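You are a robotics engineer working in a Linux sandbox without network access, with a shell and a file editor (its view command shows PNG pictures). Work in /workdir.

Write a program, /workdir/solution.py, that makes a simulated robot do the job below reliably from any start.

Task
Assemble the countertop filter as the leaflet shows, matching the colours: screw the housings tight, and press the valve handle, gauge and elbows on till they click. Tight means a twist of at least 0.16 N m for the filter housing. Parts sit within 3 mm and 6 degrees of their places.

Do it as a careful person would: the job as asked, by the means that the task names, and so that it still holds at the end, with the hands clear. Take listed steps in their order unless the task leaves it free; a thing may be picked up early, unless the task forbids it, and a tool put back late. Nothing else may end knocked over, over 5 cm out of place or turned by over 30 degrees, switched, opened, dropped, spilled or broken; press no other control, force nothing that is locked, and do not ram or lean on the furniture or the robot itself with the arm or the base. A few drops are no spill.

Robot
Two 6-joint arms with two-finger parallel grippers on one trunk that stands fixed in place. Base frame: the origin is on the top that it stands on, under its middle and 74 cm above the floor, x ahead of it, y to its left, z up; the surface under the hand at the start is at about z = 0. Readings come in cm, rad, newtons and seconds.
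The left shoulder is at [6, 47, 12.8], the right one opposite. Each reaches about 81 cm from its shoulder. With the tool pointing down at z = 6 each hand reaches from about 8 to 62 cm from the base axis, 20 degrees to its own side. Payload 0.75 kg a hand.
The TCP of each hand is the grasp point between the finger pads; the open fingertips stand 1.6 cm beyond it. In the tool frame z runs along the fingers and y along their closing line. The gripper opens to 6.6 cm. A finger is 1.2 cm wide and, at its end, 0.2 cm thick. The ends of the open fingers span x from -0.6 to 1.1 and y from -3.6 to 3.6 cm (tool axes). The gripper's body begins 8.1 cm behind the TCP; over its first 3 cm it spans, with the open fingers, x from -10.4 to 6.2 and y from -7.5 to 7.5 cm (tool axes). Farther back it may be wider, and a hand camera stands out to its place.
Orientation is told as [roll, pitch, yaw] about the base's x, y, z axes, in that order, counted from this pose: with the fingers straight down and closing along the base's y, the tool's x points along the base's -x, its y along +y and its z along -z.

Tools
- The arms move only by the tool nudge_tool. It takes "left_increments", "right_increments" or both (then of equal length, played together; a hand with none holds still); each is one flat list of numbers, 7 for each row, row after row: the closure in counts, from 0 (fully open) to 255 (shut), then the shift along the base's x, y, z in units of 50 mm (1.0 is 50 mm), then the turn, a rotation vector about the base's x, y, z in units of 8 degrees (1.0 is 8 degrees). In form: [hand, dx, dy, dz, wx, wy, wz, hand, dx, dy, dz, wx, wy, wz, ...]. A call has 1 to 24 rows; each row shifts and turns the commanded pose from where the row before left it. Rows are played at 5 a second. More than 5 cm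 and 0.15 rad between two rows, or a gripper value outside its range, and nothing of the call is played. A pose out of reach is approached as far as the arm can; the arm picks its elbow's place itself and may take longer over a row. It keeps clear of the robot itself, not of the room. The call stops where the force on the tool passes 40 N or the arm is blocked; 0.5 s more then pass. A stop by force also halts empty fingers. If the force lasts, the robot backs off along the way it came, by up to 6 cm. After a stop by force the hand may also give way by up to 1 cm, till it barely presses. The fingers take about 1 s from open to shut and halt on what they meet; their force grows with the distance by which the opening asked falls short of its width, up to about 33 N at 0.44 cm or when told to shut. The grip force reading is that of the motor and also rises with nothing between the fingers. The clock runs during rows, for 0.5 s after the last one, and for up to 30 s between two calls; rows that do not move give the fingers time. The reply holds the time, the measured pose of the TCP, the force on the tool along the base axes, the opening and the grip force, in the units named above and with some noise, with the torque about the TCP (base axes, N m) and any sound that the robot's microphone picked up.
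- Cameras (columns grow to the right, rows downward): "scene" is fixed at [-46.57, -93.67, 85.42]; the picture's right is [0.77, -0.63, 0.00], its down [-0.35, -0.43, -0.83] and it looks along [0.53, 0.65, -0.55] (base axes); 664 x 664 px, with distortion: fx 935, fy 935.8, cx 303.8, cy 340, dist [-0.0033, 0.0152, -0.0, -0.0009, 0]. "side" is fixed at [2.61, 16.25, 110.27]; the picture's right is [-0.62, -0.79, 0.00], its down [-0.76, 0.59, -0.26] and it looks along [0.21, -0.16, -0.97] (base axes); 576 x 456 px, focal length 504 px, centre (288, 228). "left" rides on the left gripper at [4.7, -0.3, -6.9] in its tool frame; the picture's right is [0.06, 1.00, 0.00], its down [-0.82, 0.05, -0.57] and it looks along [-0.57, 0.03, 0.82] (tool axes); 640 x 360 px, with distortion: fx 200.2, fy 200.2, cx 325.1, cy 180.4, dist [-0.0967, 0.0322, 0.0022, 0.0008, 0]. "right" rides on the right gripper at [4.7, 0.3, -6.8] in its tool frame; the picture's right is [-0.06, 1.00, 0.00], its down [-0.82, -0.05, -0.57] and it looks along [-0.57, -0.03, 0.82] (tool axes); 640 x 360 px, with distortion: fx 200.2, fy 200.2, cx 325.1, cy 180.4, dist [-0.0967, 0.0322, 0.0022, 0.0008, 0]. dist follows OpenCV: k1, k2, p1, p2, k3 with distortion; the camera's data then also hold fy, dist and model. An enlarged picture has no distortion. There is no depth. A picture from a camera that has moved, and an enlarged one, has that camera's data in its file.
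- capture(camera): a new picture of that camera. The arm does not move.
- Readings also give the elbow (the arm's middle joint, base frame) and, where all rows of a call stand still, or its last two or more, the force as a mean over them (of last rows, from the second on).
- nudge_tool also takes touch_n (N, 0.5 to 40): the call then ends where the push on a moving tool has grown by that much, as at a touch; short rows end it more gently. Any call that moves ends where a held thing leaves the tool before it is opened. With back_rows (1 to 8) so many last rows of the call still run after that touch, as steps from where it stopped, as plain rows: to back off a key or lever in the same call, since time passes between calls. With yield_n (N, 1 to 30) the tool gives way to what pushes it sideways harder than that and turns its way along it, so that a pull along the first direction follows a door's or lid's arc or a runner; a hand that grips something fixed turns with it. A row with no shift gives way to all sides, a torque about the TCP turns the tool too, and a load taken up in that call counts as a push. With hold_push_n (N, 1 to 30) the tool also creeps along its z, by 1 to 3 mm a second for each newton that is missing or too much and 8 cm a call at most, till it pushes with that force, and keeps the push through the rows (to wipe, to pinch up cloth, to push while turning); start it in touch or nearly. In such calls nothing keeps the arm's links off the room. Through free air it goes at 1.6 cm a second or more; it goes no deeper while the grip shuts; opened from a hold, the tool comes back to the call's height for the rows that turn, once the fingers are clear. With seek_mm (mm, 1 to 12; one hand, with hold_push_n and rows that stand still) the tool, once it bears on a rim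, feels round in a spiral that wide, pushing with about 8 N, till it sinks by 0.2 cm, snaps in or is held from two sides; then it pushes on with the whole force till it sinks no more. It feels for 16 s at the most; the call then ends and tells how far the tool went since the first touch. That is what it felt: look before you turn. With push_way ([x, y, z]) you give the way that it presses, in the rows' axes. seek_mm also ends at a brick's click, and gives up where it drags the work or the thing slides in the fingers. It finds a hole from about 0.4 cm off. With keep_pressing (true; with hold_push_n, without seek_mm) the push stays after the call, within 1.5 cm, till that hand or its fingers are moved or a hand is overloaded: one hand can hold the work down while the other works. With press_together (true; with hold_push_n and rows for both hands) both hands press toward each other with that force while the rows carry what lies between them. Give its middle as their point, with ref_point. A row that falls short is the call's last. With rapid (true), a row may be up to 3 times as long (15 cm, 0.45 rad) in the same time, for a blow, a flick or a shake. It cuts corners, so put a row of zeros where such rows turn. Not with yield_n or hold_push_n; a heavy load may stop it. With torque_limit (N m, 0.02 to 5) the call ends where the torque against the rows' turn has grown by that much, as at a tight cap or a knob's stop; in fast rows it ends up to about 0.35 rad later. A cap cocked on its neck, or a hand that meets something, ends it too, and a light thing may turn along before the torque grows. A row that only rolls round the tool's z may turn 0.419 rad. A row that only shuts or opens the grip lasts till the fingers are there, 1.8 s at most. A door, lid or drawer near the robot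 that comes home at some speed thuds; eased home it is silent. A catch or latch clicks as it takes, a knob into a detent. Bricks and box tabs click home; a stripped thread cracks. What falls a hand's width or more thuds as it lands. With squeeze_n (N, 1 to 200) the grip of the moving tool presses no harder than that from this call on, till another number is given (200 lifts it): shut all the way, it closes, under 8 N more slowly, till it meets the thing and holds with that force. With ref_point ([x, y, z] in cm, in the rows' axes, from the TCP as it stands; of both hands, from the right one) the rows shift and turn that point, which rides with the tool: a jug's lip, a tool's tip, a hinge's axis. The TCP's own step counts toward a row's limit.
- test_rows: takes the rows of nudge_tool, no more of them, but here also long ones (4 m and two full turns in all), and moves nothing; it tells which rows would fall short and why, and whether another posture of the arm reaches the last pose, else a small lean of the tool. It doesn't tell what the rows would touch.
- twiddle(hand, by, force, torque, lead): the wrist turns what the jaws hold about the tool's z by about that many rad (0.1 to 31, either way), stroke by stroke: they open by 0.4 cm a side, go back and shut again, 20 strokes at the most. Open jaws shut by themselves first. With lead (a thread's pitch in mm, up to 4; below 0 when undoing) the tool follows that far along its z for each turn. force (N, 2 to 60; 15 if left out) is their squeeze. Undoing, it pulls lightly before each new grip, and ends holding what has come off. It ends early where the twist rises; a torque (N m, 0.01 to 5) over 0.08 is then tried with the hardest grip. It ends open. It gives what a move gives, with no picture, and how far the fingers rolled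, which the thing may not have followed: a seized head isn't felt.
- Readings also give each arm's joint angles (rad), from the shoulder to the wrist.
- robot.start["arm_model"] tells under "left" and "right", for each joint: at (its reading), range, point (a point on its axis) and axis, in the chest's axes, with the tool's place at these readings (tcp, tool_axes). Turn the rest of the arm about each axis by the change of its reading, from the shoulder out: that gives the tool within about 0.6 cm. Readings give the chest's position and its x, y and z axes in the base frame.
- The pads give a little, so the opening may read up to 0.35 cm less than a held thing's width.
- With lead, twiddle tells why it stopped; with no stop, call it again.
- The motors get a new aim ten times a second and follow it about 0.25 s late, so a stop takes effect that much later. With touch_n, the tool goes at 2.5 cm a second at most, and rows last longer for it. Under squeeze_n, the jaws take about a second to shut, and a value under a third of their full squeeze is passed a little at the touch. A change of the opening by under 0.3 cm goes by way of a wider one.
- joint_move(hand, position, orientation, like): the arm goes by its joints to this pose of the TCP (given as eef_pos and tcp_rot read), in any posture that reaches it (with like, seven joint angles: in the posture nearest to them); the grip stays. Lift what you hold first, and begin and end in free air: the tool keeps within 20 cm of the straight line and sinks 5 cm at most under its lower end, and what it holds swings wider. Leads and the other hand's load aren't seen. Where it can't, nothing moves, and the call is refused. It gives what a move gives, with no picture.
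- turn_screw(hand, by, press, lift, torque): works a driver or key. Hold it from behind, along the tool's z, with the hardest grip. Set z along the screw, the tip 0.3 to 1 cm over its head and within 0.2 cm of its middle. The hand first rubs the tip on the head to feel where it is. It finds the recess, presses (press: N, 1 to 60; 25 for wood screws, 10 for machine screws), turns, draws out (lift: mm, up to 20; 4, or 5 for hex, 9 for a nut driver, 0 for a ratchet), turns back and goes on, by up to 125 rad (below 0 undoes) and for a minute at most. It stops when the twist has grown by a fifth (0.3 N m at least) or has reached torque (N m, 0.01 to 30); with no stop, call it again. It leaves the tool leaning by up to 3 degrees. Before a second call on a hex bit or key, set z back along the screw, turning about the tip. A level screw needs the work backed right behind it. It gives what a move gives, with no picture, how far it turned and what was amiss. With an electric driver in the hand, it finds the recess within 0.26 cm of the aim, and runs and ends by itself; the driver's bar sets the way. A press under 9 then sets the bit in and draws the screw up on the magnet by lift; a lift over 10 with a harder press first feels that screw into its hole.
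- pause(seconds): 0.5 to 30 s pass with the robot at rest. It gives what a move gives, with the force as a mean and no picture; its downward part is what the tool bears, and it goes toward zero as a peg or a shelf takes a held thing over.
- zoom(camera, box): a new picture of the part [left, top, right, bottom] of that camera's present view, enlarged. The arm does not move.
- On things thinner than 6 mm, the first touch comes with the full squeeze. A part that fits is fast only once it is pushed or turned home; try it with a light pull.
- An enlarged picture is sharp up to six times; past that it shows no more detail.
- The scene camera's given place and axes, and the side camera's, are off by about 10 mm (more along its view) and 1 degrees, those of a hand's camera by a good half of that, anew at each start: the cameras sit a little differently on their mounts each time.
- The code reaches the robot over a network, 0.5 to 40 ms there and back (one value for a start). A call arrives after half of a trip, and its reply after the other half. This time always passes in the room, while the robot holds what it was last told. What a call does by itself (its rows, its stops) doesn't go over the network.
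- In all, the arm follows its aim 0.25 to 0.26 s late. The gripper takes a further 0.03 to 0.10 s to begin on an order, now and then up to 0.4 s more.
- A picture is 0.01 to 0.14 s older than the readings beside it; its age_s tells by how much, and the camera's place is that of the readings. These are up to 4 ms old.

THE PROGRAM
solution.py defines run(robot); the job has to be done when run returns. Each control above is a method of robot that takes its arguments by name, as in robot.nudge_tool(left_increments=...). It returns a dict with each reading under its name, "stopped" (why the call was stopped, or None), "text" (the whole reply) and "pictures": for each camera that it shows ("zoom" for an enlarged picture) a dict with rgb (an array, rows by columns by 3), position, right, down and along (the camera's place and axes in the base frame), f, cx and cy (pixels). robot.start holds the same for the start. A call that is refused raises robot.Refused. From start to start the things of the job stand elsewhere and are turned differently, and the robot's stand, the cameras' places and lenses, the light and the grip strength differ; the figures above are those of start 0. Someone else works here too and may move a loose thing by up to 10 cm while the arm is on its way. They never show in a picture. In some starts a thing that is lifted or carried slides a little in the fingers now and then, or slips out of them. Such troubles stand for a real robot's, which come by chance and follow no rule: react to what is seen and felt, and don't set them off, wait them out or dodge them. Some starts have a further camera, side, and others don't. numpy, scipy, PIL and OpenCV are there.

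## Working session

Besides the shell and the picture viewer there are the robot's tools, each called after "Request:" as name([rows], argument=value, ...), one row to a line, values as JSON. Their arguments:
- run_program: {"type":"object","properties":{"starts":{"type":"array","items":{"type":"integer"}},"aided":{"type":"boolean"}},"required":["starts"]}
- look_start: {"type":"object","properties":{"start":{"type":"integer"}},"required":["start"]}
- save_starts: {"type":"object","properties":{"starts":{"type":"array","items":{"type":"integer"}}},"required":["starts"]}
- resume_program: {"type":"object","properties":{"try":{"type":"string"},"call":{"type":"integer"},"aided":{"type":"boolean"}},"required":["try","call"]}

Start 0 reads:
time: 0.0
left_eef_pos: [31.59, 15.86, 22.11]
left_tcp_rot: [0.017, 0.014, -0.002]
left_ft_force: [0.5, 0.2, 0.0]
left_wrist_torque: [-0.03, -0.02, 0.05]
left_width: 6.61
left_grip_force: 0.1
left_joint angles: [0.883, 0.164, 0.0, 1.384, 0.002, 1.616, 0.88]
left_elbow: [12.8, 38.69, 41.4]
right_eef_pos: [33.18, -11.67, 22.09]
right_tcp_rot: [-0.017, 0.012, 0.009]
right_ft_force: [0.0, -0.2, 0.2]
right_wrist_torque: [0.04, -0.02, 0.0]
right_width: 6.61
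right_grip_force: 0.1
right_joint angles: [0.915, 0.321, 0.0, 1.161, 0.0, 1.682, 0.906]
right_elbow: [15.21, -35.02, 39.4]
chest position: [0.01, 0.02, 12.8]
chest axes: [[1.0, 0.0004, 0.0], [-0.0004, 1.0, 0.0], [0.0, 0.0, 1.0]]
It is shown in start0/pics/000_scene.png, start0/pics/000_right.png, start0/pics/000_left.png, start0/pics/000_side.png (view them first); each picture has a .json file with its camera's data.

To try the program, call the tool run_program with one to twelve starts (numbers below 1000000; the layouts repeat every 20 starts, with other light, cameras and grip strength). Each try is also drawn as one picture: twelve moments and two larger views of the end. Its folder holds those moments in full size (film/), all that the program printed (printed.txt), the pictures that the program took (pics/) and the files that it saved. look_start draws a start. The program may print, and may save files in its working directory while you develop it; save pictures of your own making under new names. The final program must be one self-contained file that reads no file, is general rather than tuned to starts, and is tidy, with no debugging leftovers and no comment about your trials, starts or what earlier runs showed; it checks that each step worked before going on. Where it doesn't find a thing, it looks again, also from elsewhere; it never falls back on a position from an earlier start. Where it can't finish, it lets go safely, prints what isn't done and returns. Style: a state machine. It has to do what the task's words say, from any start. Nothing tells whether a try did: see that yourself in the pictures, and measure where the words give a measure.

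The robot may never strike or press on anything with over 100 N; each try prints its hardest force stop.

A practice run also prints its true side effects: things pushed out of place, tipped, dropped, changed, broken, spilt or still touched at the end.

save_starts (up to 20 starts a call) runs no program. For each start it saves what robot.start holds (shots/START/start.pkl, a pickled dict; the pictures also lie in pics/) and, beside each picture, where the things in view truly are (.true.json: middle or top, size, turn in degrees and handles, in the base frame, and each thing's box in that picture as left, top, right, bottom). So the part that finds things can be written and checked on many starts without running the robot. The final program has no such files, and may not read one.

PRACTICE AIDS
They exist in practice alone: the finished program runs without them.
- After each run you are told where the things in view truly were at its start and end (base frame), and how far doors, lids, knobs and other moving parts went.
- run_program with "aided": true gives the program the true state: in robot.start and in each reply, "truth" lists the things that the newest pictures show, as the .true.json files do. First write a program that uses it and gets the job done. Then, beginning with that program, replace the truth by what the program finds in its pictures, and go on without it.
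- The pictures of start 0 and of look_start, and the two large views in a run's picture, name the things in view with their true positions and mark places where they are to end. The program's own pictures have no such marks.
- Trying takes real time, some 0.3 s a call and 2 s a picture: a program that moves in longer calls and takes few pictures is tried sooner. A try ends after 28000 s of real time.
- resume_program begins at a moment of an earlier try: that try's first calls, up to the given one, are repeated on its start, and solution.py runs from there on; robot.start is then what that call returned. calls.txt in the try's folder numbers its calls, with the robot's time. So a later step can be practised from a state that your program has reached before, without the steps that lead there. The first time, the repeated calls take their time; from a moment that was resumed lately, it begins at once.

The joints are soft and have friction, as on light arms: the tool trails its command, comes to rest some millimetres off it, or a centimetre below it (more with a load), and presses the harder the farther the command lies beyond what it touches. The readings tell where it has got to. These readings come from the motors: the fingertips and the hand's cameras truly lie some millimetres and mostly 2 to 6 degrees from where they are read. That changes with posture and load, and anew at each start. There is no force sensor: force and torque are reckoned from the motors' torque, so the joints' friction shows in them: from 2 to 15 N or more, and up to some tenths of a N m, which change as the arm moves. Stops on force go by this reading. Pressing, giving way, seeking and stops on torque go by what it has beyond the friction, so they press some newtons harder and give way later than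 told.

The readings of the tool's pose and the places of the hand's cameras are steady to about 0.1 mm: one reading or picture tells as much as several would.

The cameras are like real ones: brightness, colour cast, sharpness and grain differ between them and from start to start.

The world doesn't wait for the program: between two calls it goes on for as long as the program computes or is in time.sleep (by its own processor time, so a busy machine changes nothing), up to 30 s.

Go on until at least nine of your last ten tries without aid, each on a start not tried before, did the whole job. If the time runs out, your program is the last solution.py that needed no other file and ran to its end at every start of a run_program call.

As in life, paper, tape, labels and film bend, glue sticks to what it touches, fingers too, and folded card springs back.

```bash
cd /workdir; ls -laR . | head -50; nproc; free -g; python3 -c "import sys; print(sys.version)"; pip list 2>/dev/null
```

```text
.:
total 16
drwxr-xr-x  4 agent agent 4096 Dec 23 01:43 .
drwxr-xr-x 22 root  root  4096 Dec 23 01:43 ..
drwxr-xr-x  2 agent agent 4096 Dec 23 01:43 pics
drwxr-xr-x  3 agent agent 4096 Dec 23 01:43 start0

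./pics:
total 8
drwxr-xr-x 2 agent agent 4096 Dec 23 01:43 .
drwxr-xr-x 4 agent agent 4096 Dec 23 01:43 ..

./start0:
total 12
drwxr-xr-x 3 agent agent 4096 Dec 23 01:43 .
drwxr-xr-x 4 agent agent 4096 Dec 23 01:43 ..
drwxr-xr-x 2 agent agent 4096 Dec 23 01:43 pics

./start0/pics:
total 1664
drwxr-xr-x 2 agent agent   4096 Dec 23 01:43 .
drwxr-xr-x 3 agent agent   4096 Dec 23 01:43 ..
-rw-r--r-- 1 agent agent    272 Jan  1  1970 000_left.json
-rw-r--r-- 1 agent agent 298698 Jan  1  1970 000_left.png
-rw-r--r-- 1 agent agent    274 Jan  1  1970 000_right.json
-rw-r--r-- 1 agent agent 305735 Jan  1  1970 000_right.png
-rw-r--r-- 1 agent agent    273 Jan  1  1970 000_scene.json
-rw-r--r-- 1 agent agent 634716 Jan  1  1970 000_scene.png
-rw-r--r-- 1 agent agent    196 Jan  1  1970 000_side.json
-rw-r--r-- 1 agent agent 435511 Jan  1  1970 000_side.png
2
               total        used        free      shared  buff/cache   available
Mem:               3           0           3           0           0           3
Swap:              0           0           0
3.13.15 (main, Aug  5 2026, 12:25:43) [GCC 15.3.0]
```

View /workdir/start0/pics/000_scene.png

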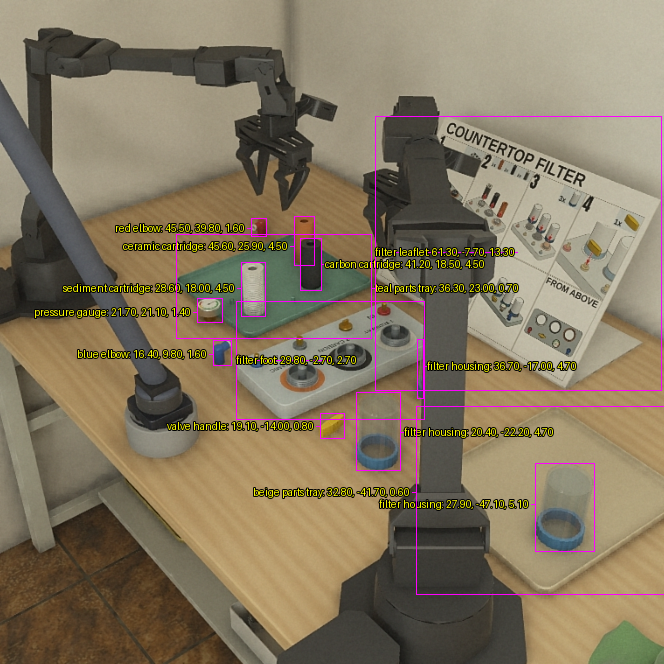

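View /workdir/start0/pics/000_right.png

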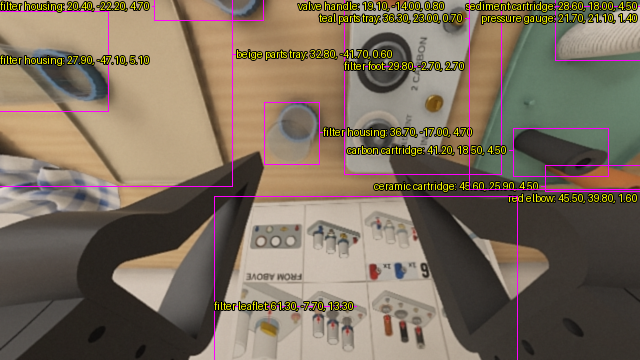

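View /workdir/start0/pics/000_left.png

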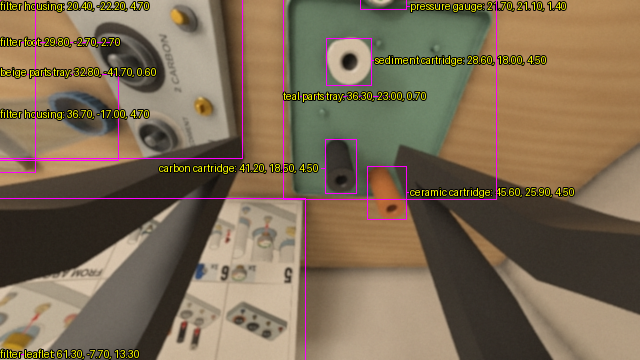

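View /workdir/start0/pics/000_side.png

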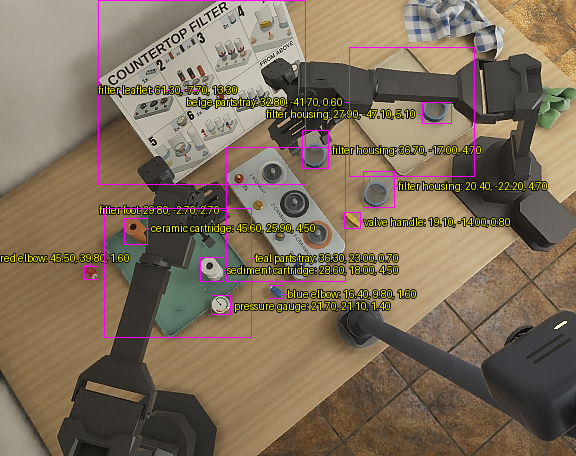

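Request:
save_starts(starts=[0,1,2,3,4,5,6,7,8,9,10,11,12,13,14,15,16,17,18,19])

```text
shots/0: start.pkl, pics/000_scene.true.json, pics/000_right.true.json, pics/000_left.true.json, pics/000_side.true.json
shots/1: start.pkl, pics/000_scene.true.json, pics/000_right.true.json, pics/000_left.true.json, pics/000_side.true.json
shots/2: start.pkl, pics/000_scene.true.json, pics/000_right.true.json, pics/000_left.true.json, pics/000_side.true.json
shots/3: start.pkl, pics/000_scene.true.json, pics/000_right.true.json, pics/000_left.true.json, pics/000_side.true.json
shots/4: start.pkl, pics/000_scene.true.json, pics/000_right.true.json, pics/000_left.true.json, pics/000_side.true.json
shots/5: start.pkl, pics/000_scene.true.json, pics/000_right.true.json, pics/000_left.true.json, pics/000_side.true.json
shots/6: start.pkl, pics/000_scene.true.json, pics/000_right.true.json, pics/000_left.true.json, pics/000_side.true.json
shots/7: start.pkl, pics/000_scene.true.json, pics/000_right.true.json, pics/000_left.true.json, pics/000_side.true.json
shots/8: start.pkl, pics/000_scene.true.json, pics/000_right.true.json, pics/000_left.true.json, pics/000_side.true.json
shots/9: start.pkl, pics/000_scene.true.json, pics/000_right.true.json, pics/000_left.true.json, pics/000_side.true.json
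shots/10: start.pkl, pics/000_scene.true.json, pics/000_right.true.json, pics/000_left.true.json, pics/000_side.true.json
shots/11: start.pkl, pics/000_scene.true.json, pics/000_right.true.json, pics/000_left.true.json, pics/000_side.true.json
shots/12: start.pkl, pics/000_scene.true.json, pics/000_right.true.json, pics/000_left.true.json, pics/000_side.true.json
shots/13: start.pkl, pics/000_scene.true.json, pics/000_right.true.json, pics/000_left.true.json, pics/000_side.true.json
shots/14: start.pkl, pics/000_scene.true.json, pics/000_right.true.json, pics/000_left.true.json, pics/000_side.true.json
shots/15: start.pkl, pics/000_scene.true.json, pics/000_right.true.json, pics/000_left.true.json, pics/000_side.true.json
shots/16: start.pkl, pics/000_scene.true.json, pics/000_right.true.json, pics/000_left.true.json, pics/000_side.true.json
shots/17: start.pkl, pics/000_scene.true.json, pics/000_right.true.json, pics/000_left.true.json, pics/000_side.true.json
shots/18: start.pkl, pics/000_scene.true.json, pics/000_right.true.json, pics/000_left.true.json, pics/000_side.true.json
shots/19: start.pkl, pics/000_scene.true.json, pics/000_right.true.json, pics/000_left.true.json, pics/000_side.true.json
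```

```bash
cd /workdir; ls shots shots/0 shots/0/*; cat start0/pics/*.json; python3 -c "
import numpy, scipy, cv2, PIL; print(numpy.__version__, scipy.__version__, cv2.__version__, PIL.__version__)"; python3 -c "help('modules')" 2>/dev/null | tail -90; which gcc g++ cc clang; df -h /workdir
```

```text
shots/0/start.pkl

shots:
0
1
10
11
12
13
14
15
16
17
18
19
2
3
4
5
6
7
8
9

shots/0:
pics
start.pkl

shots/0/pics:
000_left.json
000_left.png
000_left.true.json
000_right.json
000_right.png
000_right.true.json
000_scene.json
000_scene.png
000_scene.true.json
000_side.json
000_side.png
000_side.true.json
{"position": [27.03, 15.43, 29.06], "right": [-0.0573, 0.9982, 0.0192], "down": [0.825, 0.0365, 0.5639], "along": [0.5622, 0.0482, -0.8256], "f": 200.2, "cx": 325.1, "cy": 180.4, "fy": 200.2, "dist": [-0.0967, 0.0322, 0.0022, 0.0008, 0], "model": "radial", "age_s": 0.039}{"position": [28.59, -11.34, 29.06], "right": [0.0513, 0.9985, -0.0165], "down": [0.824, -0.033, 0.5656], "along": [0.5642, -0.0427, -0.8245], "f": 200.2, "cx": 325.1, "cy": 180.4, "fy": 200.2, "dist": [-0.0967, 0.0322, 0.0022, 0.0008, 0], "model": "radial", "age_s": 0.028}{"position": [-46.57, -93.67, 85.42], "right": [0.7744, -0.6327, 0.0], "down": [-0.3499, -0.4283, -0.8332], "along": [0.5271, 0.6452, -0.553], "f": 935.0, "cx": 303.8, "cy": 340.0, "fy": 935.8, "dist": [-0.0033, 0.0152, -0.0, -0.0009, 0], "model": "radial", "age_s": 0.104}{"position": [2.61, 16.25, 110.27], "right": [-0.6159, -0.7878, 0.0], "down": [-0.7604, 0.5944, -0.2618], "along": [0.2062, -0.1612, -0.9651], "f": 503.8, "cx": 288.0, "cy": 228.0, "age_s": 0.114}2.3.5 1.16.1 4.12.0 12.3.0

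Please wait a moment while I gather a list of all available modules...

OpenGL              _stat               fcntl               readline
PIL                 _statistics         filecmp             reprlib
__future__          _string             fileinput           resource
__hello__           _strptime           fnmatch             rlcompleter
__phello__          _struct             fractions           robot_link
_abc                _suggestions        fsspec              runpy
_aix_support        _symtable           ftplib              sched
_android_support    _sysconfig          functools           scipy
_apple_support      _sysconfigdata__linux_x86_64-linux-gnu gc                  secrets
_ast                _testbuffer         genericpath         select
_asyncio            _testcapi           getopt              selectors
_bisect             _testclinic         getpass             shelve
_blake2             _testclinic_limited gettext             shlex
_bz2                _testexternalinspection glfw                shutil
_codecs             _testimportmultiple glob                signal
_codecs_cn          _testinternalcapi   graphlib            site
_codecs_hk          _testlimitedcapi    grp                 smtplib
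_codecs_iso2022     _testmultiphase     gzip                socket
_codecs_jp          _testsinglephase    hashlib             socketserver
_codecs_kr          _thread             heapq               sqlite3
_codecs_tw          _threading_local    hmac                sre_compile
_collections        _tokenize           html                sre_constants
_collections_abc    _tracemalloc        http                sre_parse
_colorize           _typing             idlelib             ssl
_compat_pickle      _uuid               imaplib             stat
_compression        _warnings           importlib           statistics
_contextvars        _weakref            importlib_resources string
_csv                _weakrefset         inspect             stringprep
_ctypes             _xxtestfuzz         io                  struct
_ctypes_test        _zoneinfo           ipaddress           subprocess
_curses             abc                 itertools           symtable
_curses_panel       absl                json                sys
_datetime           antigravity         keyword             sysconfig
_dbm                argparse            linecache           syslog
_decimal            array               locale              tabnanny
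_elementtree        ast                 logging             tarfile
_functools          asyncio             lzma                tempfile
_gdbm               atexit              mailbox             termios
_hashlib            base64              marshal             test
_heapq              bdb                 math                textwrap
_imp                binascii            mimetypes           this
_interpchannels     bisect              mmap                threading
_interpqueues       builtins            modulefinder        time
_interpreters       bz2                 mujoco              timeit
_io                 cProfile            multiprocessing     tkinter
_ios_support        calendar            netrc               token
_json               cmath               ntpath              tokenize
_locale             cmd                 nturl2path          tomllib
_lsprof             code                numbers             trace
_lzma               codecs              numpy               traceback
_markupbase         codeop              opcode              tracemalloc
_md5                collections         operator            tty
_multibytecodec     colorsys            optparse            turtle
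_multiprocessing    compileall          os                  turtledemo
_opcode             concurrent          pathlib             types
_opcode_metadata    configparser        pdb                 typing
_operator           contextlib          pickle              typing_extensions
_osx_support        contextvars         pickletools         unicodedata
_pickle             copy                pkgutil             unittest
_posixshmem         copyreg             platform            urllib
_posixsubprocess    csv                 plistlib            uuid
_py_abc             ctypes              poplib              venv
_pydatetime         curses              posix               warnings
_pydecimal          cv2                 posixpath           wave
_pyio               dataclasses         pprint              weakref
_pylong             datetime            profile             webbrowser
_pyrepl             dbm                 pstats              wsgiref
_queue              decimal             pty                 xml
_random             difflib             pwd                 xmlrpc
_sha1               dis                 py_compile          xxlimited
_sha2               doctest             pyclbr              xxlimited_35
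_sha3               email               pydoc               xxsubtype
_signal             encodings           pydoc_data          zipapp
_sitebuiltins       ensurepip           pyexpat             zipfile
_socket             enum                queue               zipimport
_sqlite3            errno               quopri              zipp
_sre                etils               random              zlib
_ssl                faulthandler        re                  zoneinfo

Enter any module name to get more help.  Or, type "modules spam" to search
for modules whose name or summary contain the string "spam".

Filesystem      Size  Used Avail Use% Mounted on
/dev/vda        252G  1.5G   80G   2% /which: no gcc in (/usr/local/sbin:/usr/local/bin:/usr/sbin:/usr/bin:/sbin:/bin)
which: no g++ in (/usr/local/sbin:/usr/local/bin:/usr/sbin:/usr/bin:/sbin:/bin)
which: no cc in (/usr/local/sbin:/usr/local/bin:/usr/sbin:/usr/bin:/sbin:/bin)
which: no clang in (/usr/local/sbin:/usr/local/bin:/usr/sbin:/usr/bin:/sbin:/bin)
```

```bash
cd /workdir; cat shots/0/pics/000_scene.true.json; echo; python3 -c "
import pickle, numpy as np
d=pickle.load(open('shots/0/start.pkl','rb'))
for k,v in d.items():
    if k=='pictures':
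        for c,p in v.items(): print(c,{a:(b.shape if a=='rgb' else b) for a,b in p.items()})
    else: print(k,':',v)
"
```

```text
{"time_s": 0.0, "things": [{"name": "filter foot", "centre": [29.8, -2.7, 2.7], "size": [30.0, 13.6, 5.4], "yaw": 177.0, "tilt": 0, "foot_top_z": [0.0, 5.4], "box": [236, 301, 424, 419]}, {"name": "sediment cartridge", "centre": [28.6, 18.0, 4.5], "size": [3.6, 3.6, 8.2], "yaw": 111.0, "tilt": 0, "foot_top_z": [0.4, 8.6], "box": [241, 262, 265, 316]}, {"name": "carbon cartridge", "centre": [41.2, 18.5, 4.5], "size": [3.6, 3.6, 8.2], "yaw": -157.0, "tilt": 0, "foot_top_z": [0.4, 8.6], "box": [300, 238, 321, 290]}, {"name": "ceramic cartridge", "centre": [45.6, 25.9, 4.5], "size": [3.6, 3.6, 8.2], "yaw": 139.0, "tilt": 0, "foot_top_z": [0.4, 8.6], "box": [294, 216, 314, 265]}, {"name": "filter housing", "centre": [36.7, -17.0, 4.7], "size": [5.6, 5.6, 9.3], "yaw": -104.0, "tilt": 0, "foot_top_z": [0.0, 9.3], "box": [417, 339, 423, 398]}, {"name": "filter housing", "centre": [27.9, -47.1, 5.1], "size": [5.6, 5.6, 9.3], "yaw": 162.0, "tilt": 0, "foot_top_z": [0.4, 9.7], "box": [535, 463, 594, 551]}, {"name": "filter housing", "centre": [20.4, -22.2, 4.7], "size": [5.6, 5.6, 9.3], "yaw": 6.0, "tilt": 0, "foot_top_z": [0.0, 9.3], "box": [356, 392, 400, 470]}, {"name": "valve handle", "centre": [19.1, -14.0, 0.8], "size": [4.4, 1.2, 1.6], "yaw": 7.0, "tilt": 0, "foot_top_z": [0.0, 1.6], "box": [320, 413, 344, 438]}, {"name": "pressure gauge", "centre": [21.7, 21.1, 1.4], "size": [4.0, 4.0, 2.8], "yaw": 147.0, "tilt": 0, "foot_top_z": [0.0, 2.8], "box": [197, 298, 222, 322]}, {"name": "red elbow", "centre": [45.5, 39.8, 1.6], "size": [1.7, 2.8, 3.1], "yaw": -81.0, "tilt": 0, "foot_top_z": [0.0, 3.1], "box": [251, 218, 266, 236]}, {"name": "blue elbow",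 "centre": [16.4, 9.8, 1.6], "size": [1.7, 2.8, 3.1], "yaw": 104.0, "tilt": 0, "foot_top_z": [0.0, 3.1], "box": [213, 340, 231, 365]}, {"name": "teal parts tray", "centre": [36.3, 23.0, 0.7], "size": [23.0, 27.0, 1.4], "yaw": -90.0, "tilt": 0, "foot_top_z": [0.0, 1.4], "box": [176, 234, 371, 338]}, {"name": "filter leaflet", "centre": [61.3, -7.7, 13.3], "size": [42.0, 19.3, 26.5], "yaw": -90.0, "tilt": 0, "foot_top_z": [0.0, 26.5], "box": [375, 116, 661, 390]}, {"name": "beige parts tray", "centre": [32.8, -41.7, 0.6], "size": [23.0, 27.0, 1.2], "yaw": -93.0, "tilt": 0, "foot_top_z": [0.0, 1.2], "box": [416, 406, 667, 594]}]}
stopped : None
text : time: 0.0
left_eef_pos: [31.59, 15.86, 22.11]
left_tcp_rot: [0.017, 0.014, -0.002]
left_ft_force: [0.5, 0.2, 0.0]
left_wrist_torque: [-0.03, -0.02, 0.05]
left_width: 6.61
left_grip_force: 0.1
left_joint angles: [0.883, 0.164, 0.0, 1.384, 0.002, 1.616, 0.88]
left_elbow: [12.8, 38.69, 41.4]
right_eef_pos: [33.18, -11.67, 22.09]
right_tcp_rot: [-0.017, 0.012, 0.009]
right_ft_force: [0.0, -0.2, 0.2]
right_wrist_torque: [0.04, -0.02, 0.0]
right_width: 6.61
right_grip_force: 0.1
right_joint angles: [0.915, 0.321, 0.0, 1.161, 0.0, 1.682, 0.906]
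right_elbow: [15.21, -35.02, 39.4]
chest position: [0.01, 0.02, 12.8]
chest axes: [[1.0, 0.0004, 0.0], [-0.0004, 1.0, 0.0], [0.0, 0.0, 1.0]]
time : 0.0
left_eef_pos : [31.59, 15.86, 22.11]
left_tcp_rot : [0.017, 0.014, -0.002]
left_ft_force : [0.5, 0.2, 0.0]
left_wrist_torque : [-0.03, -0.02, 0.05]
left_width : 6.61
left_grip_force : 0.1
left_joint angles : [0.883, 0.164, 0.0, 1.384, 0.002, 1.616, 0.88]
left_elbow : [12.8, 38.69, 41.4]
right_eef_pos : [33.18, -11.67, 22.09]
right_tcp_rot : [-0.017, 0.012, 0.009]
right_ft_force : [0.0, -0.2, 0.2]
right_wrist_torque : [0.04, -0.02, 0.0]
right_width : 6.61
right_grip_force : 0.1
right_joint angles : [0.915, 0.321, 0.0, 1.161, 0.0, 1.682, 0.906]
right_elbow : [15.21, -35.02, 39.4]
chest position : [0.01, 0.02, 12.8]
chest axes : [[1.0, 0.0004, 0.0], [-0.0004, 1.0, 0.0], [0.0, 0.0, 1.0]]
scene {'position': array([-46.57, -93.67,  85.42]), 'right': array([ 0.7744, -0.6327,  0.    ]), 'down': array([-0.3499, -0.4283, -0.8332]), 'along': array([ 0.5271,  0.6452, -0.553 ]), 'f': 935.0, 'cx': 303.8, 'cy': 340.0, 'fy': 935.8, 'dist': array([-0.0033,  0.0152, -0.    , -0.0009,  0.    ]), 'model': 'radial', 'age_s': 0.104, 'rgb': (664, 664, 3)}
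right {'position': array([ 28.59, -11.34,  29.06]), 'right': array([ 0.0513,  0.9985, -0.0165]), 'down': array([ 0.824 , -0.033 ,  0.5656]), 'along': array([ 0.5642, -0.0427, -0.8245]), 'f': 200.2, 'cx': 325.1, 'cy': 180.4, 'fy': 200.2, 'dist': array([-0.0967,  0.0322,  0.0022,  0.0008,  0.    ]), 'model': 'radial', 'age_s': 0.028, 'rgb': (360, 640, 3)}
left {'position': array([27.03, 15.43, 29.06]), 'right': array([-0.0573,  0.9982,  0.0192]), 'down': array([0.825 , 0.0365, 0.5639]), 'along': array([ 0.5622,  0.0482, -0.8256]), 'f': 200.2, 'cx': 325.1, 'cy': 180.4, 'fy': 200.2, 'dist': array([-0.0967,  0.0322,  0.0022,  0.0008,  0.    ]), 'model': 'radial', 'age_s': 0.039, 'rgb': (360, 640, 3)}
side {'position': array([  2.61,  16.25, 110.27]), 'right': array([-0.6159, -0.7878,  0.    ]), 'down': array([-0.7604,  0.5944, -0.2618]), 'along': array([ 0.2062, -0.1612, -0.9651]), 'f': 503.8, 'cx': 288.0, 'cy': 228.0, 'age_s': 0.114, 'rgb': (456, 576, 3)}
arm_model : {'left': {'at': [0.88261, 0.16493, 0.0, 1.38405, 0.00105, 1.61583, 0.87912], 'range': [[-3.05433, 3.05433], [-1.81514, 1.22173], [0.0, 0.0], [0.03491, 3.10669], [-3.05433, 3.05433], [-1.8326, 2.19911], [-3.05433, 3.05433]], 'point': [[6.0, 47.0, -4.8], [6.0, 47.0, 0.0], [6.0, 47.0, 0.0], [12.86, 38.66, 28.62], [25.56, 23.22, 29.06], [31.91, 15.49, 29.28], [31.75, 15.67, 18.81]], 'axis': [[0.0, 0.0, -1.0], [0.7724, 0.6351, 0.0], [0.0, 0.0, 0.0], [0.7724, 0.6351, 0.0], [-0.635, 0.7722, -0.0219], [0.7724, 0.6351, -0.0011], [0.0155, -0.0171, 0.9997]], 'slides': [False, False, False, False, False, False, False], 'tcp': [31.61, 15.84, 9.31], 'tool_axes': [[-0.9999, 0.0027, 0.0148], [0.0029, 0.9999, 0.0171], [-0.0147, 0.0171, -0.9997]]}, 'right': {'at': [0.91508, 0.32114, 0.0, 1.16047, 0.0, 1.6818, 0.90635], 'range': [[-3.05433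, 3.05433], [-1.81514, 1.22173], [0.0, 0.0], [0.03491, 3.10669], [-3.05433, 3.05433], [-1.8326, 2.19911], [-3.05433, 3.05433]], 'point': [[6.0, -47.0, -4.8], [6.0, -47.0, 0.0], [6.0, -47.0, 0.0], [15.22, -35.02, 26.59], [27.36, -19.23, 28.37], [33.43, -11.33, 29.27], [33.3, -11.51, 18.79]], 'axis': [[0.0, 0.0, 1.0], [-0.7927, 0.6097, 0.0], [0.0, 0.0, 0.0], [-0.7927, 0.6097, 0.0], [0.6072, 0.7895, 0.0892], [-0.7927, 0.6097, 0.0], [-0.0132, -0.0172, -0.9998]], 'slides': [False, False, False, False, False, False, False], 'tcp': [33.18, -11.67, 9.3], 'tool_axes': [[-0.9999, -0.0079, 0.0126], [-0.0081, 0.9998, -0.0171], [-0.0124, -0.0172, -0.9998]]}}
```

```bash
cd /workdir; mkdir -p dev v; cat > dev/mont.py <<'E'
import sys,cv2,numpy as np
def mont(ims,cols,out,scale=1.0,labels=None):
    ims=[cv2.resize(i,None,fx=scale,fy=scale,interpolation=cv2.INTER_AREA if scale<1 else cv2.INTER_CUBIC) if scale!=1 else i.copy() for i in ims]
    h=max(i.shape[0] for i in ims);w=max(i.shape[1] for i in ims)
    rows=(len(ims)+cols-1)//cols
    M=np.zeros((rows*h,cols*w,3),np.uint8)
    for k,i in enumerate(ims):
        if i.ndim==2: i=cv2.cvtColor(i,cv2.COLOR_GRAY2BGR)
        if labels: 
            cv2.putText(i,str(labels[k]),(3,14),0,0.5,(0,0,0),3);cv2.putText(i,str(labels[k]),(3,14),0,0.5,(0,255,255),1)
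        M[k//cols*h:k//cols*h+i.shape[0],k%cols*w:k%cols*w+i.shape[1]]=i
    cv2.imwrite(out,M)
if __name__=='__main__':
    out,cols,scale=sys.argv[1],int(sys.argv[2]),float(sys.argv[3])
    mont([cv2.imread(f) for f in sys.argv[4:]],cols,out,scale,[f[-28:] for f in sys.argv[4:]])
E
python3 dev/mont.py v/a.png 3 1 shots/{0,1,2,3,4,5}/pics/000_scene.png; python3 dev/mont.py v/b.png 3 1 shots/{0,1,2,3,4,5,6,7,8}/pics/000_side.png
```

```text
(no output)
```

View /workdir/v/a.png

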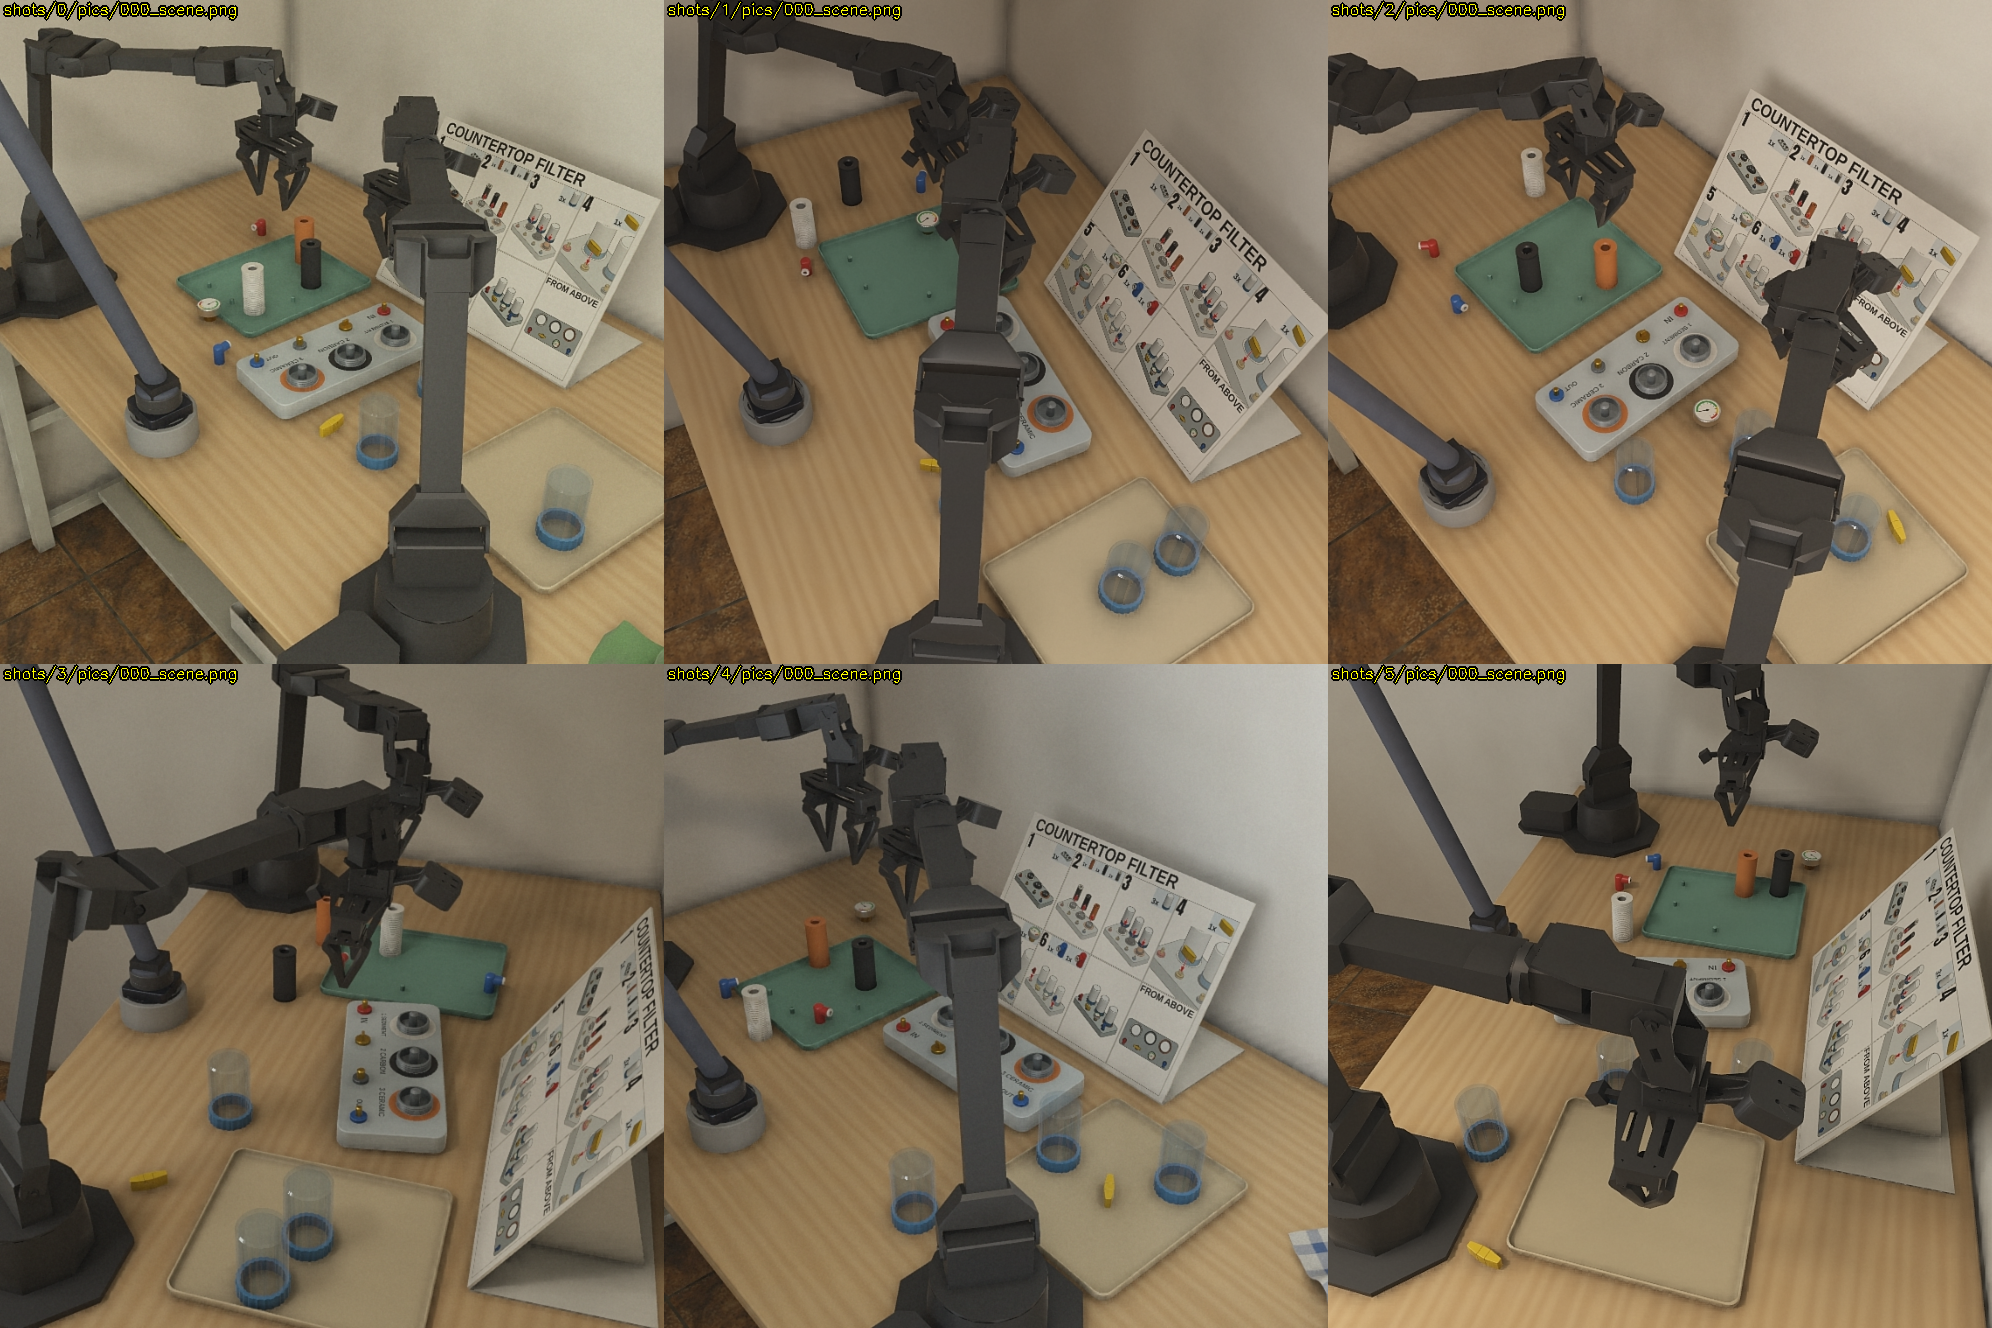

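View /workdir/v/b.png

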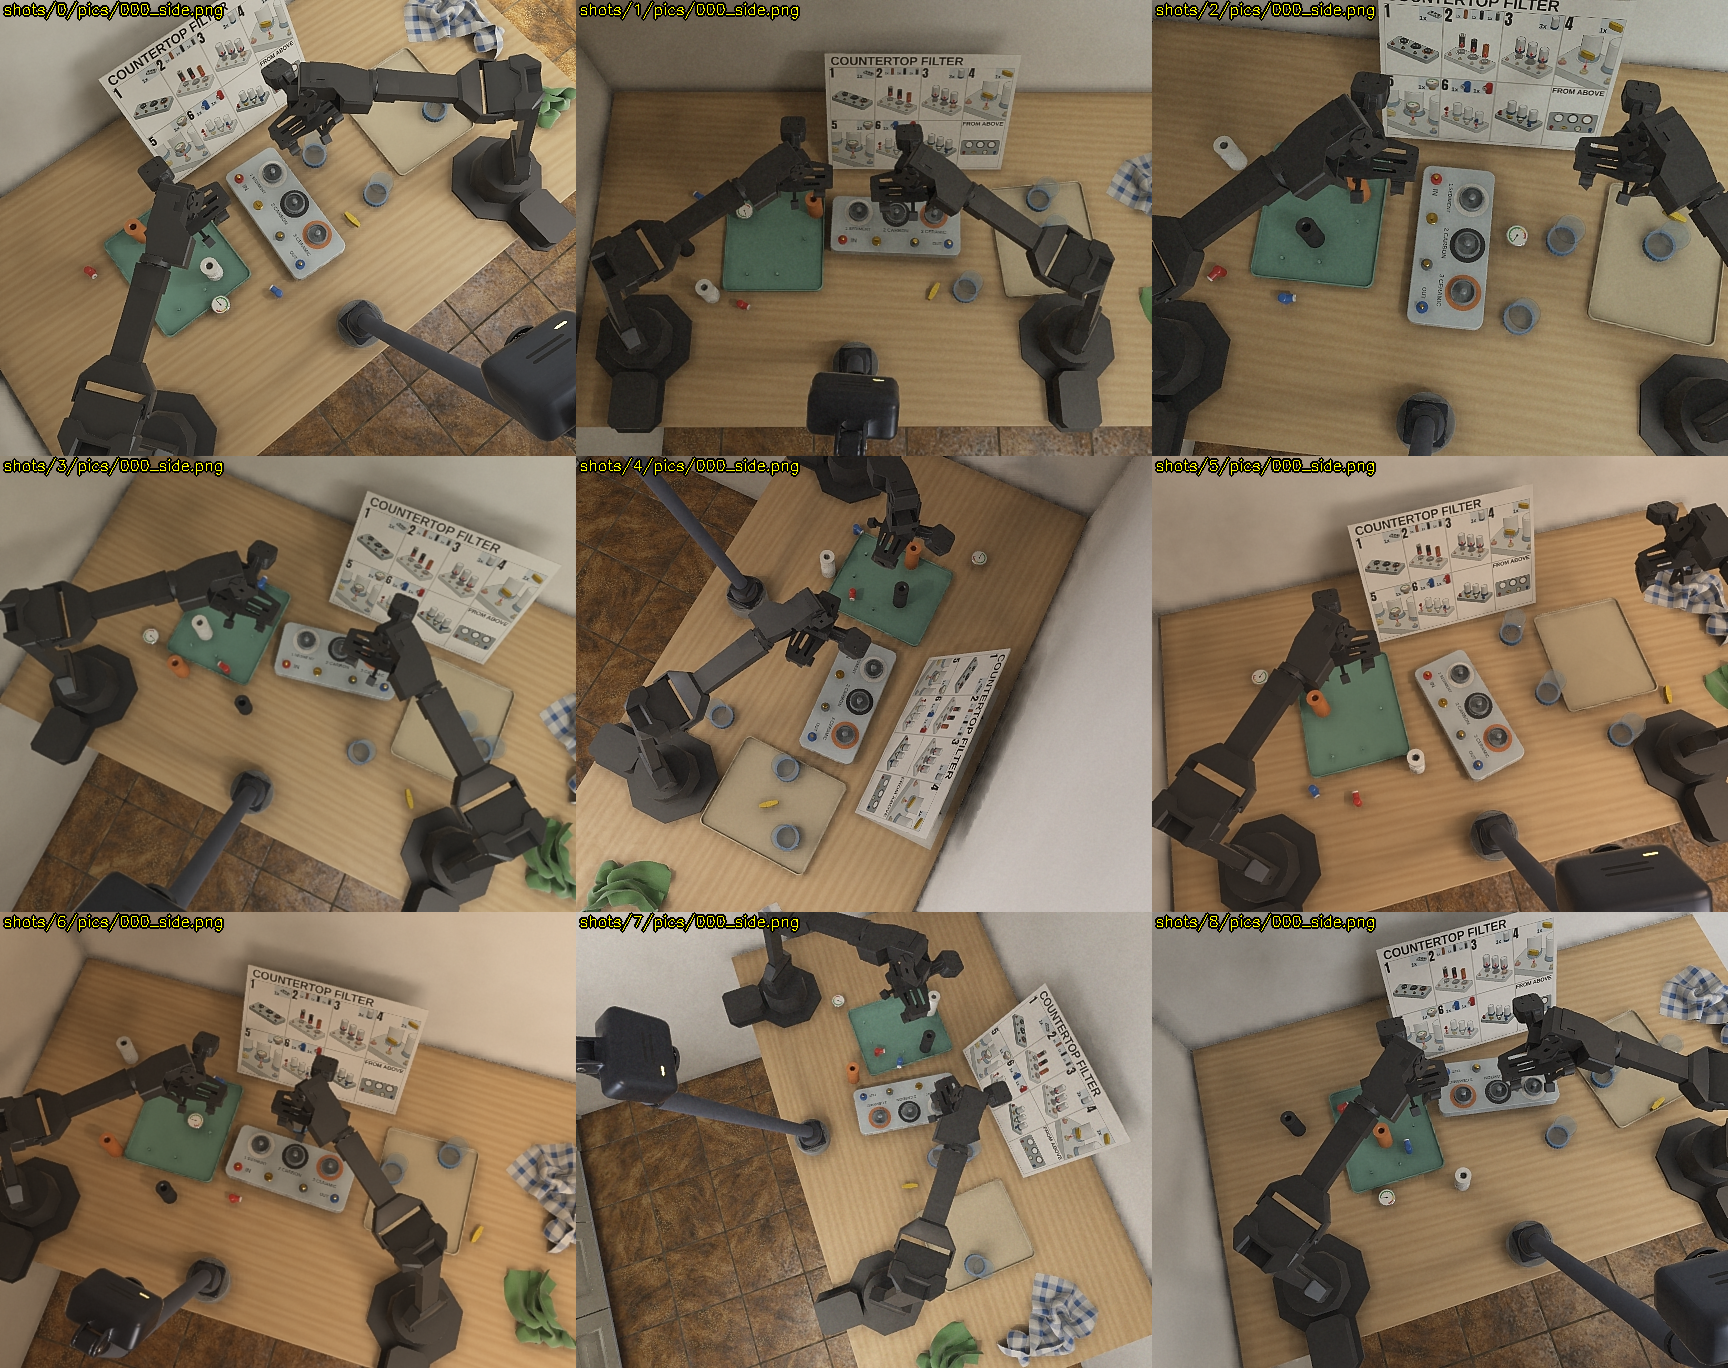

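```bash
cd /workdir; cat > dev/tab.py <<'E'
import json,glob,pickle,sys,numpy as np
def truth(s):
    T={}
    for f in sorted(glob.glob(f'/workdir/shots/{s}/pics/*.true.json')):
        for t in json.load(open(f))['things']:
            T[(t['name'],tuple(t['centre']))]=t
    return list(T.values())
if __name__=='__main__':
  ab={'filter foot':'F','sediment cartridge':'sed','carbon cartridge':'car','ceramic cartridge':'cer','filter housing':'H','valve handle':'V','pressure gauge':'G','red elbow':'R','blue elbow':'B','teal parts tray':'tt','beige parts tray':'bt','filter leaflet':'L'}
  sizes={}
  for s in map(int,sys.argv[1:]):
    d=pickle.load(open(f'/workdir/shots/{s}/start.pkl','rb'))
    T=truth(s)
    o=list(ab)
    T.sort(key=lambda t:o.index(t['name']) if t['name'] in o else 99)
    print(s,'side' in d['pictures'],' '.join(f"{ab.get(t['name'],t['name'])}({t['centre'][0]:.0f},{t['centre'][1]:.0f}"+(f";{t['yaw']:.0f}" if ab.get(t['name']) in('F','V','G','R','B','L') else '')+')' for t in T))
    for t in T: sizes.setdefault(t['name'],set()).add(tuple(t['size']))
  print(sizes)
E
python3 dev/tab.py $(seq 0 19); python3 -c "
import pickle
for s in range(20):
    d=pickle.load(open(f'shots/{s}/start.pkl','rb'))
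    P=d['pictures']
    print(s,d['left_eef_pos'],d['right_eef_pos'],d['chest position'],d['arm_model']['left']['point'][1],[(c,P[c]['rgb'].shape[:2],P[c]['f']) for c in P if c!='right'],P['scene']['position'])
"
```

```text
0 True F(30,-3;177) sed(29,18) car(41,18) cer(46,26) H(37,-17) H(28,-47) H(20,-22) V(19,-14;7) G(22,21;147) R(46,40;-81) B(16,10;104) tt(36,23) bt(33,-42) L(61,-8;-90)
1 True F(32,-9;-92) sed(16,33) car(27,40) cer(36,10) H(17,-25) H(30,-45) H(39,-44) V(17,-18;149) G(36,26;-19) R(14,25;-23) B(39,37;144) tt(30,19) bt(30,-44) L(57,-14;-90)
2 True F(32,-1;-180) sed(44,42) car(30,25) cer(40,17) H(36,-40) H(19,-15) H(35,-22) V(42,-42;64) G(34,-13;-69) R(22,41;-125) B(18,28;7) tt(36,24) bt(33,-40) L(63,-6;-89)
3 True F(37,-5;-79) sed(30,28) car(17,10) cer(19,29) H(19,-19) H(32,-45) H(34,-37) V(14,-34;35) G(23,40;36) R(24,19;168) B(48,21;86) tt(36,24) bt(36,-37) L(62,-18;-89)
4 True F(35,-12;-86) sed(14,16) car(35,17) cer(33,28) H(9,-30) H(37,-47) H(30,-34) V(30,-43;-140) G(48,36;-132) R(23,13;23) B(16,30;75) tt(30,19) bt(30,-42) L(58,-14;-89)
5 True F(28,-2;-167) sed(19,12) car(44,32) cer(38,30) H(14,-35) H(28,-22) H(46,-19) V(20,-50;166) G(49,43;99) R(15,26;91) B(19,35;-71) tt(36,24) bt(36,-37) L(62,-7;-89) blue checked towel(43,-69) green napkin(15,-69)
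0 [31.59, 15.86, 22.11] [33.18, -11.67, 22.09] [0.01, 0.02, 12.8] [6.0, 47.0, 0.0] [('scene', (664, 664), 935.0), ('left', (360, 640), 200.2), ('side', (456, 576), 503.8)] [-46.57 -93.67  85.42]
1 [32.79, 13.0, 22.04] [26.98, -10.15, 28.11] [-0.0, -0.01, 12.78] [6.0, 47.0, 0.0] [('scene', (664, 664), 948.1), ('left', (360, 640), 200.2), ('side', (456, 576), 626.4)] [-12.59 -83.55 111.7 ]
2 [33.37, 11.53, 26.25] [38.57, -25.01, 22.21] [-0.0, 0.01, 12.79] [6.0, 47.0, 0.0] [('scene', (664, 664), 951.6), ('left', (360, 640), 200.2), ('side', (456, 576), 588.7)] [-21.4  -64.83 117.61]
3 [31.81, 15.39, 22.01] [32.88, -12.57, 21.99] [-0.01, 0.0, 12.81] [6.0, 47.0, 0.0] [('scene', (664, 664), 951.6), ('left', (360, 640), 200.2), ('side', (456, 576), 447.5)] [  54.31 -108.79   80.77]
4 [31.83, 15.4, 26.71] [26.76, -10.64, 28.03] [-0.01, 0.0, 12.83] [6.0, 47.0, 0.0] [('scene', (664, 664), 951.6), ('left', (360, 640), 200.2), ('side', (456, 576), 592.9)] [-36.88 -96.24  85.51]
5 [35.59, 21.92, 22.2] [39.46, -46.96, 21.48] [0.01, 0.0, 12.81] [6.0, 47.0, 0.0] [('scene', (664, 664), 695.3), ('left', (360, 640), 200.2), ('side', (456, 576), 490.0)] [ 47.47 -80.76  74.37]
6 [33.21, 11.89, 22.08] [32.58, -13.37, 26.78] [-0.0, 0.0, 12.8] [6.0, 47.0, 0.0] [('scene', (664, 664), 730.8), ('left', (360, 640), 200.2), ('side', (456, 576), 626.4)] [ 44.01 -92.57  68.25]
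7 [31.37, 16.35, 28.86] [33.2, -11.68, 22.09] [0.01, -0.02, 12.79] [6.0, 47.0, 0.0] [('scene', (664, 664), 704.2), ('left', (360, 640), 200.2), ('side', (456, 576), 381.2)] [ 33.37 -85.75  70.23]
8 [30.62, 17.78, 26.48] [27.84, -7.26, 27.13] [-0.02, 0.0, 12.81] [6.0, 47.0, 0.0] [('scene', (664, 664), 662.1), ('left', (360, 640), 200.2), ('side', (456, 576), 457.0)] [-36.62  54.88  69.58]
9 [29.08, 20.21, 27.95] [28.18, -5.47, 26.86] [0.01, -0.01, 12.82] [6.0, 47.0, 0.0] [('scene', (664, 664), 891.5), ('left', (360, 640), 200.2), ('side', (456, 576), 439.7)] [ 49.88 -89.59 105.74]
10 [32.87, 13.09, 26.51] [27.04, -9.86, 27.36] [-0.01, -0.01, 12.78] [6.0, 47.0, 0.0] [('scene', (664, 664), 687.4), ('left', (360, 640), 200.2), ('side', (456, 576), 626.4)] [ 59.67 -76.53  61.97]
11 [34.53, 7.01, 21.92] [31.87, -14.97, 22.06] [0.02, -0.01, 12.81] [6.0, 47.0, 0.0] [('scene', (664, 664), 685.5), ('left', (360, 640), 200.2), ('side', (456, 576), 589.3)] [ -8.16 -57.88  93.79]
12 [32.56, 13.6, 22.07] [33.32, -11.23, 22.09] [0.02, 0.02, 12.79] [6.0, 47.0, 0.0] [('scene', (664, 664), 815.0), ('left', (360, 640), 200.2), ('side', (456, 576), 438.0)] [-34.22 -64.62 118.84]
13 [32.99, 12.69, 25.49] [32.69, -13.17, 26.78] [-0.0, 0.01, 12.8] [6.0, 47.0, 0.0] [('scene', (664, 664), 803.3), ('left', (360, 640), 200.2), ('side', (456, 576), 463.9)] [ 24.09 -90.71  63.32]
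14 [33.75, 10.21, 22.04] [39.46, -47.13, 21.41] [-0.0, -0.0, 12.8] [6.0, 47.0, 0.0] [('scene', (664, 664), 611.0), ('left', (360, 640), 200.2), ('side', (456, 576), 624.0)] [-1.15 45.69 93.22]
15 [32.37, 14.13, 25.09] [36.41, -20.39, 22.2] [-0.0, 0.01, 12.79] [6.0, 47.0, 0.0] [('scene', (664, 664), 702.5), ('left', (360, 640), 200.2), ('side', (456, 576), 626.4)] [ -6.86   5.73 111.1 ]
16 [32.84, 12.92, 22.07] [31.6, -15.62, 22.13] [0.01, -0.01, 12.78] [6.0, 47.0, 0.0] [('scene', (664, 664), 856.3), ('left', (360, 640), 200.2), ('side', (456, 576), 458.0)] [-20.07 -72.47 116.83]
17 [33.34, 11.44, 21.99] [34.13, -24.0, 22.12] [-0.01, 0.01, 12.79] [6.0, 47.0, 0.0] [('scene', (664, 664), 951.6), ('left', (360, 640), 200.2), ('side', (456, 576), 415.2)] [ -70.39 -109.76  113.84]
18 [34.12, 8.9, 21.91] [35.48, -21.98, 22.14] [-0.0, -0.01, 12.79] [6.0, 47.0, 0.0] [('scene', (664, 664), 668.0), ('left', (360, 640), 200.2), ('side', (456, 576), 626.4)] [ 60.61 -66.87  82.02]
19 [33.26, 11.89, 25.5] [32.6, -13.34, 25.23] [-0.0, 0.0, 12.79] [6.0, 47.0, 0.0] [('scene', (664, 664), 951.6), ('left', (360, 640), 200.2), ('side', (456, 576), 537.4)] [-22.09 -72.5  129.07]Traceback (most recent call last):
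  File "/workdir/dev/tab.py", line 17, in <module>
    for t in T: sizes.setdefault(t['name'],set()).add(tuple(t['size']))
                                                            ~^^^^^^^^
KeyError: 'size'
```

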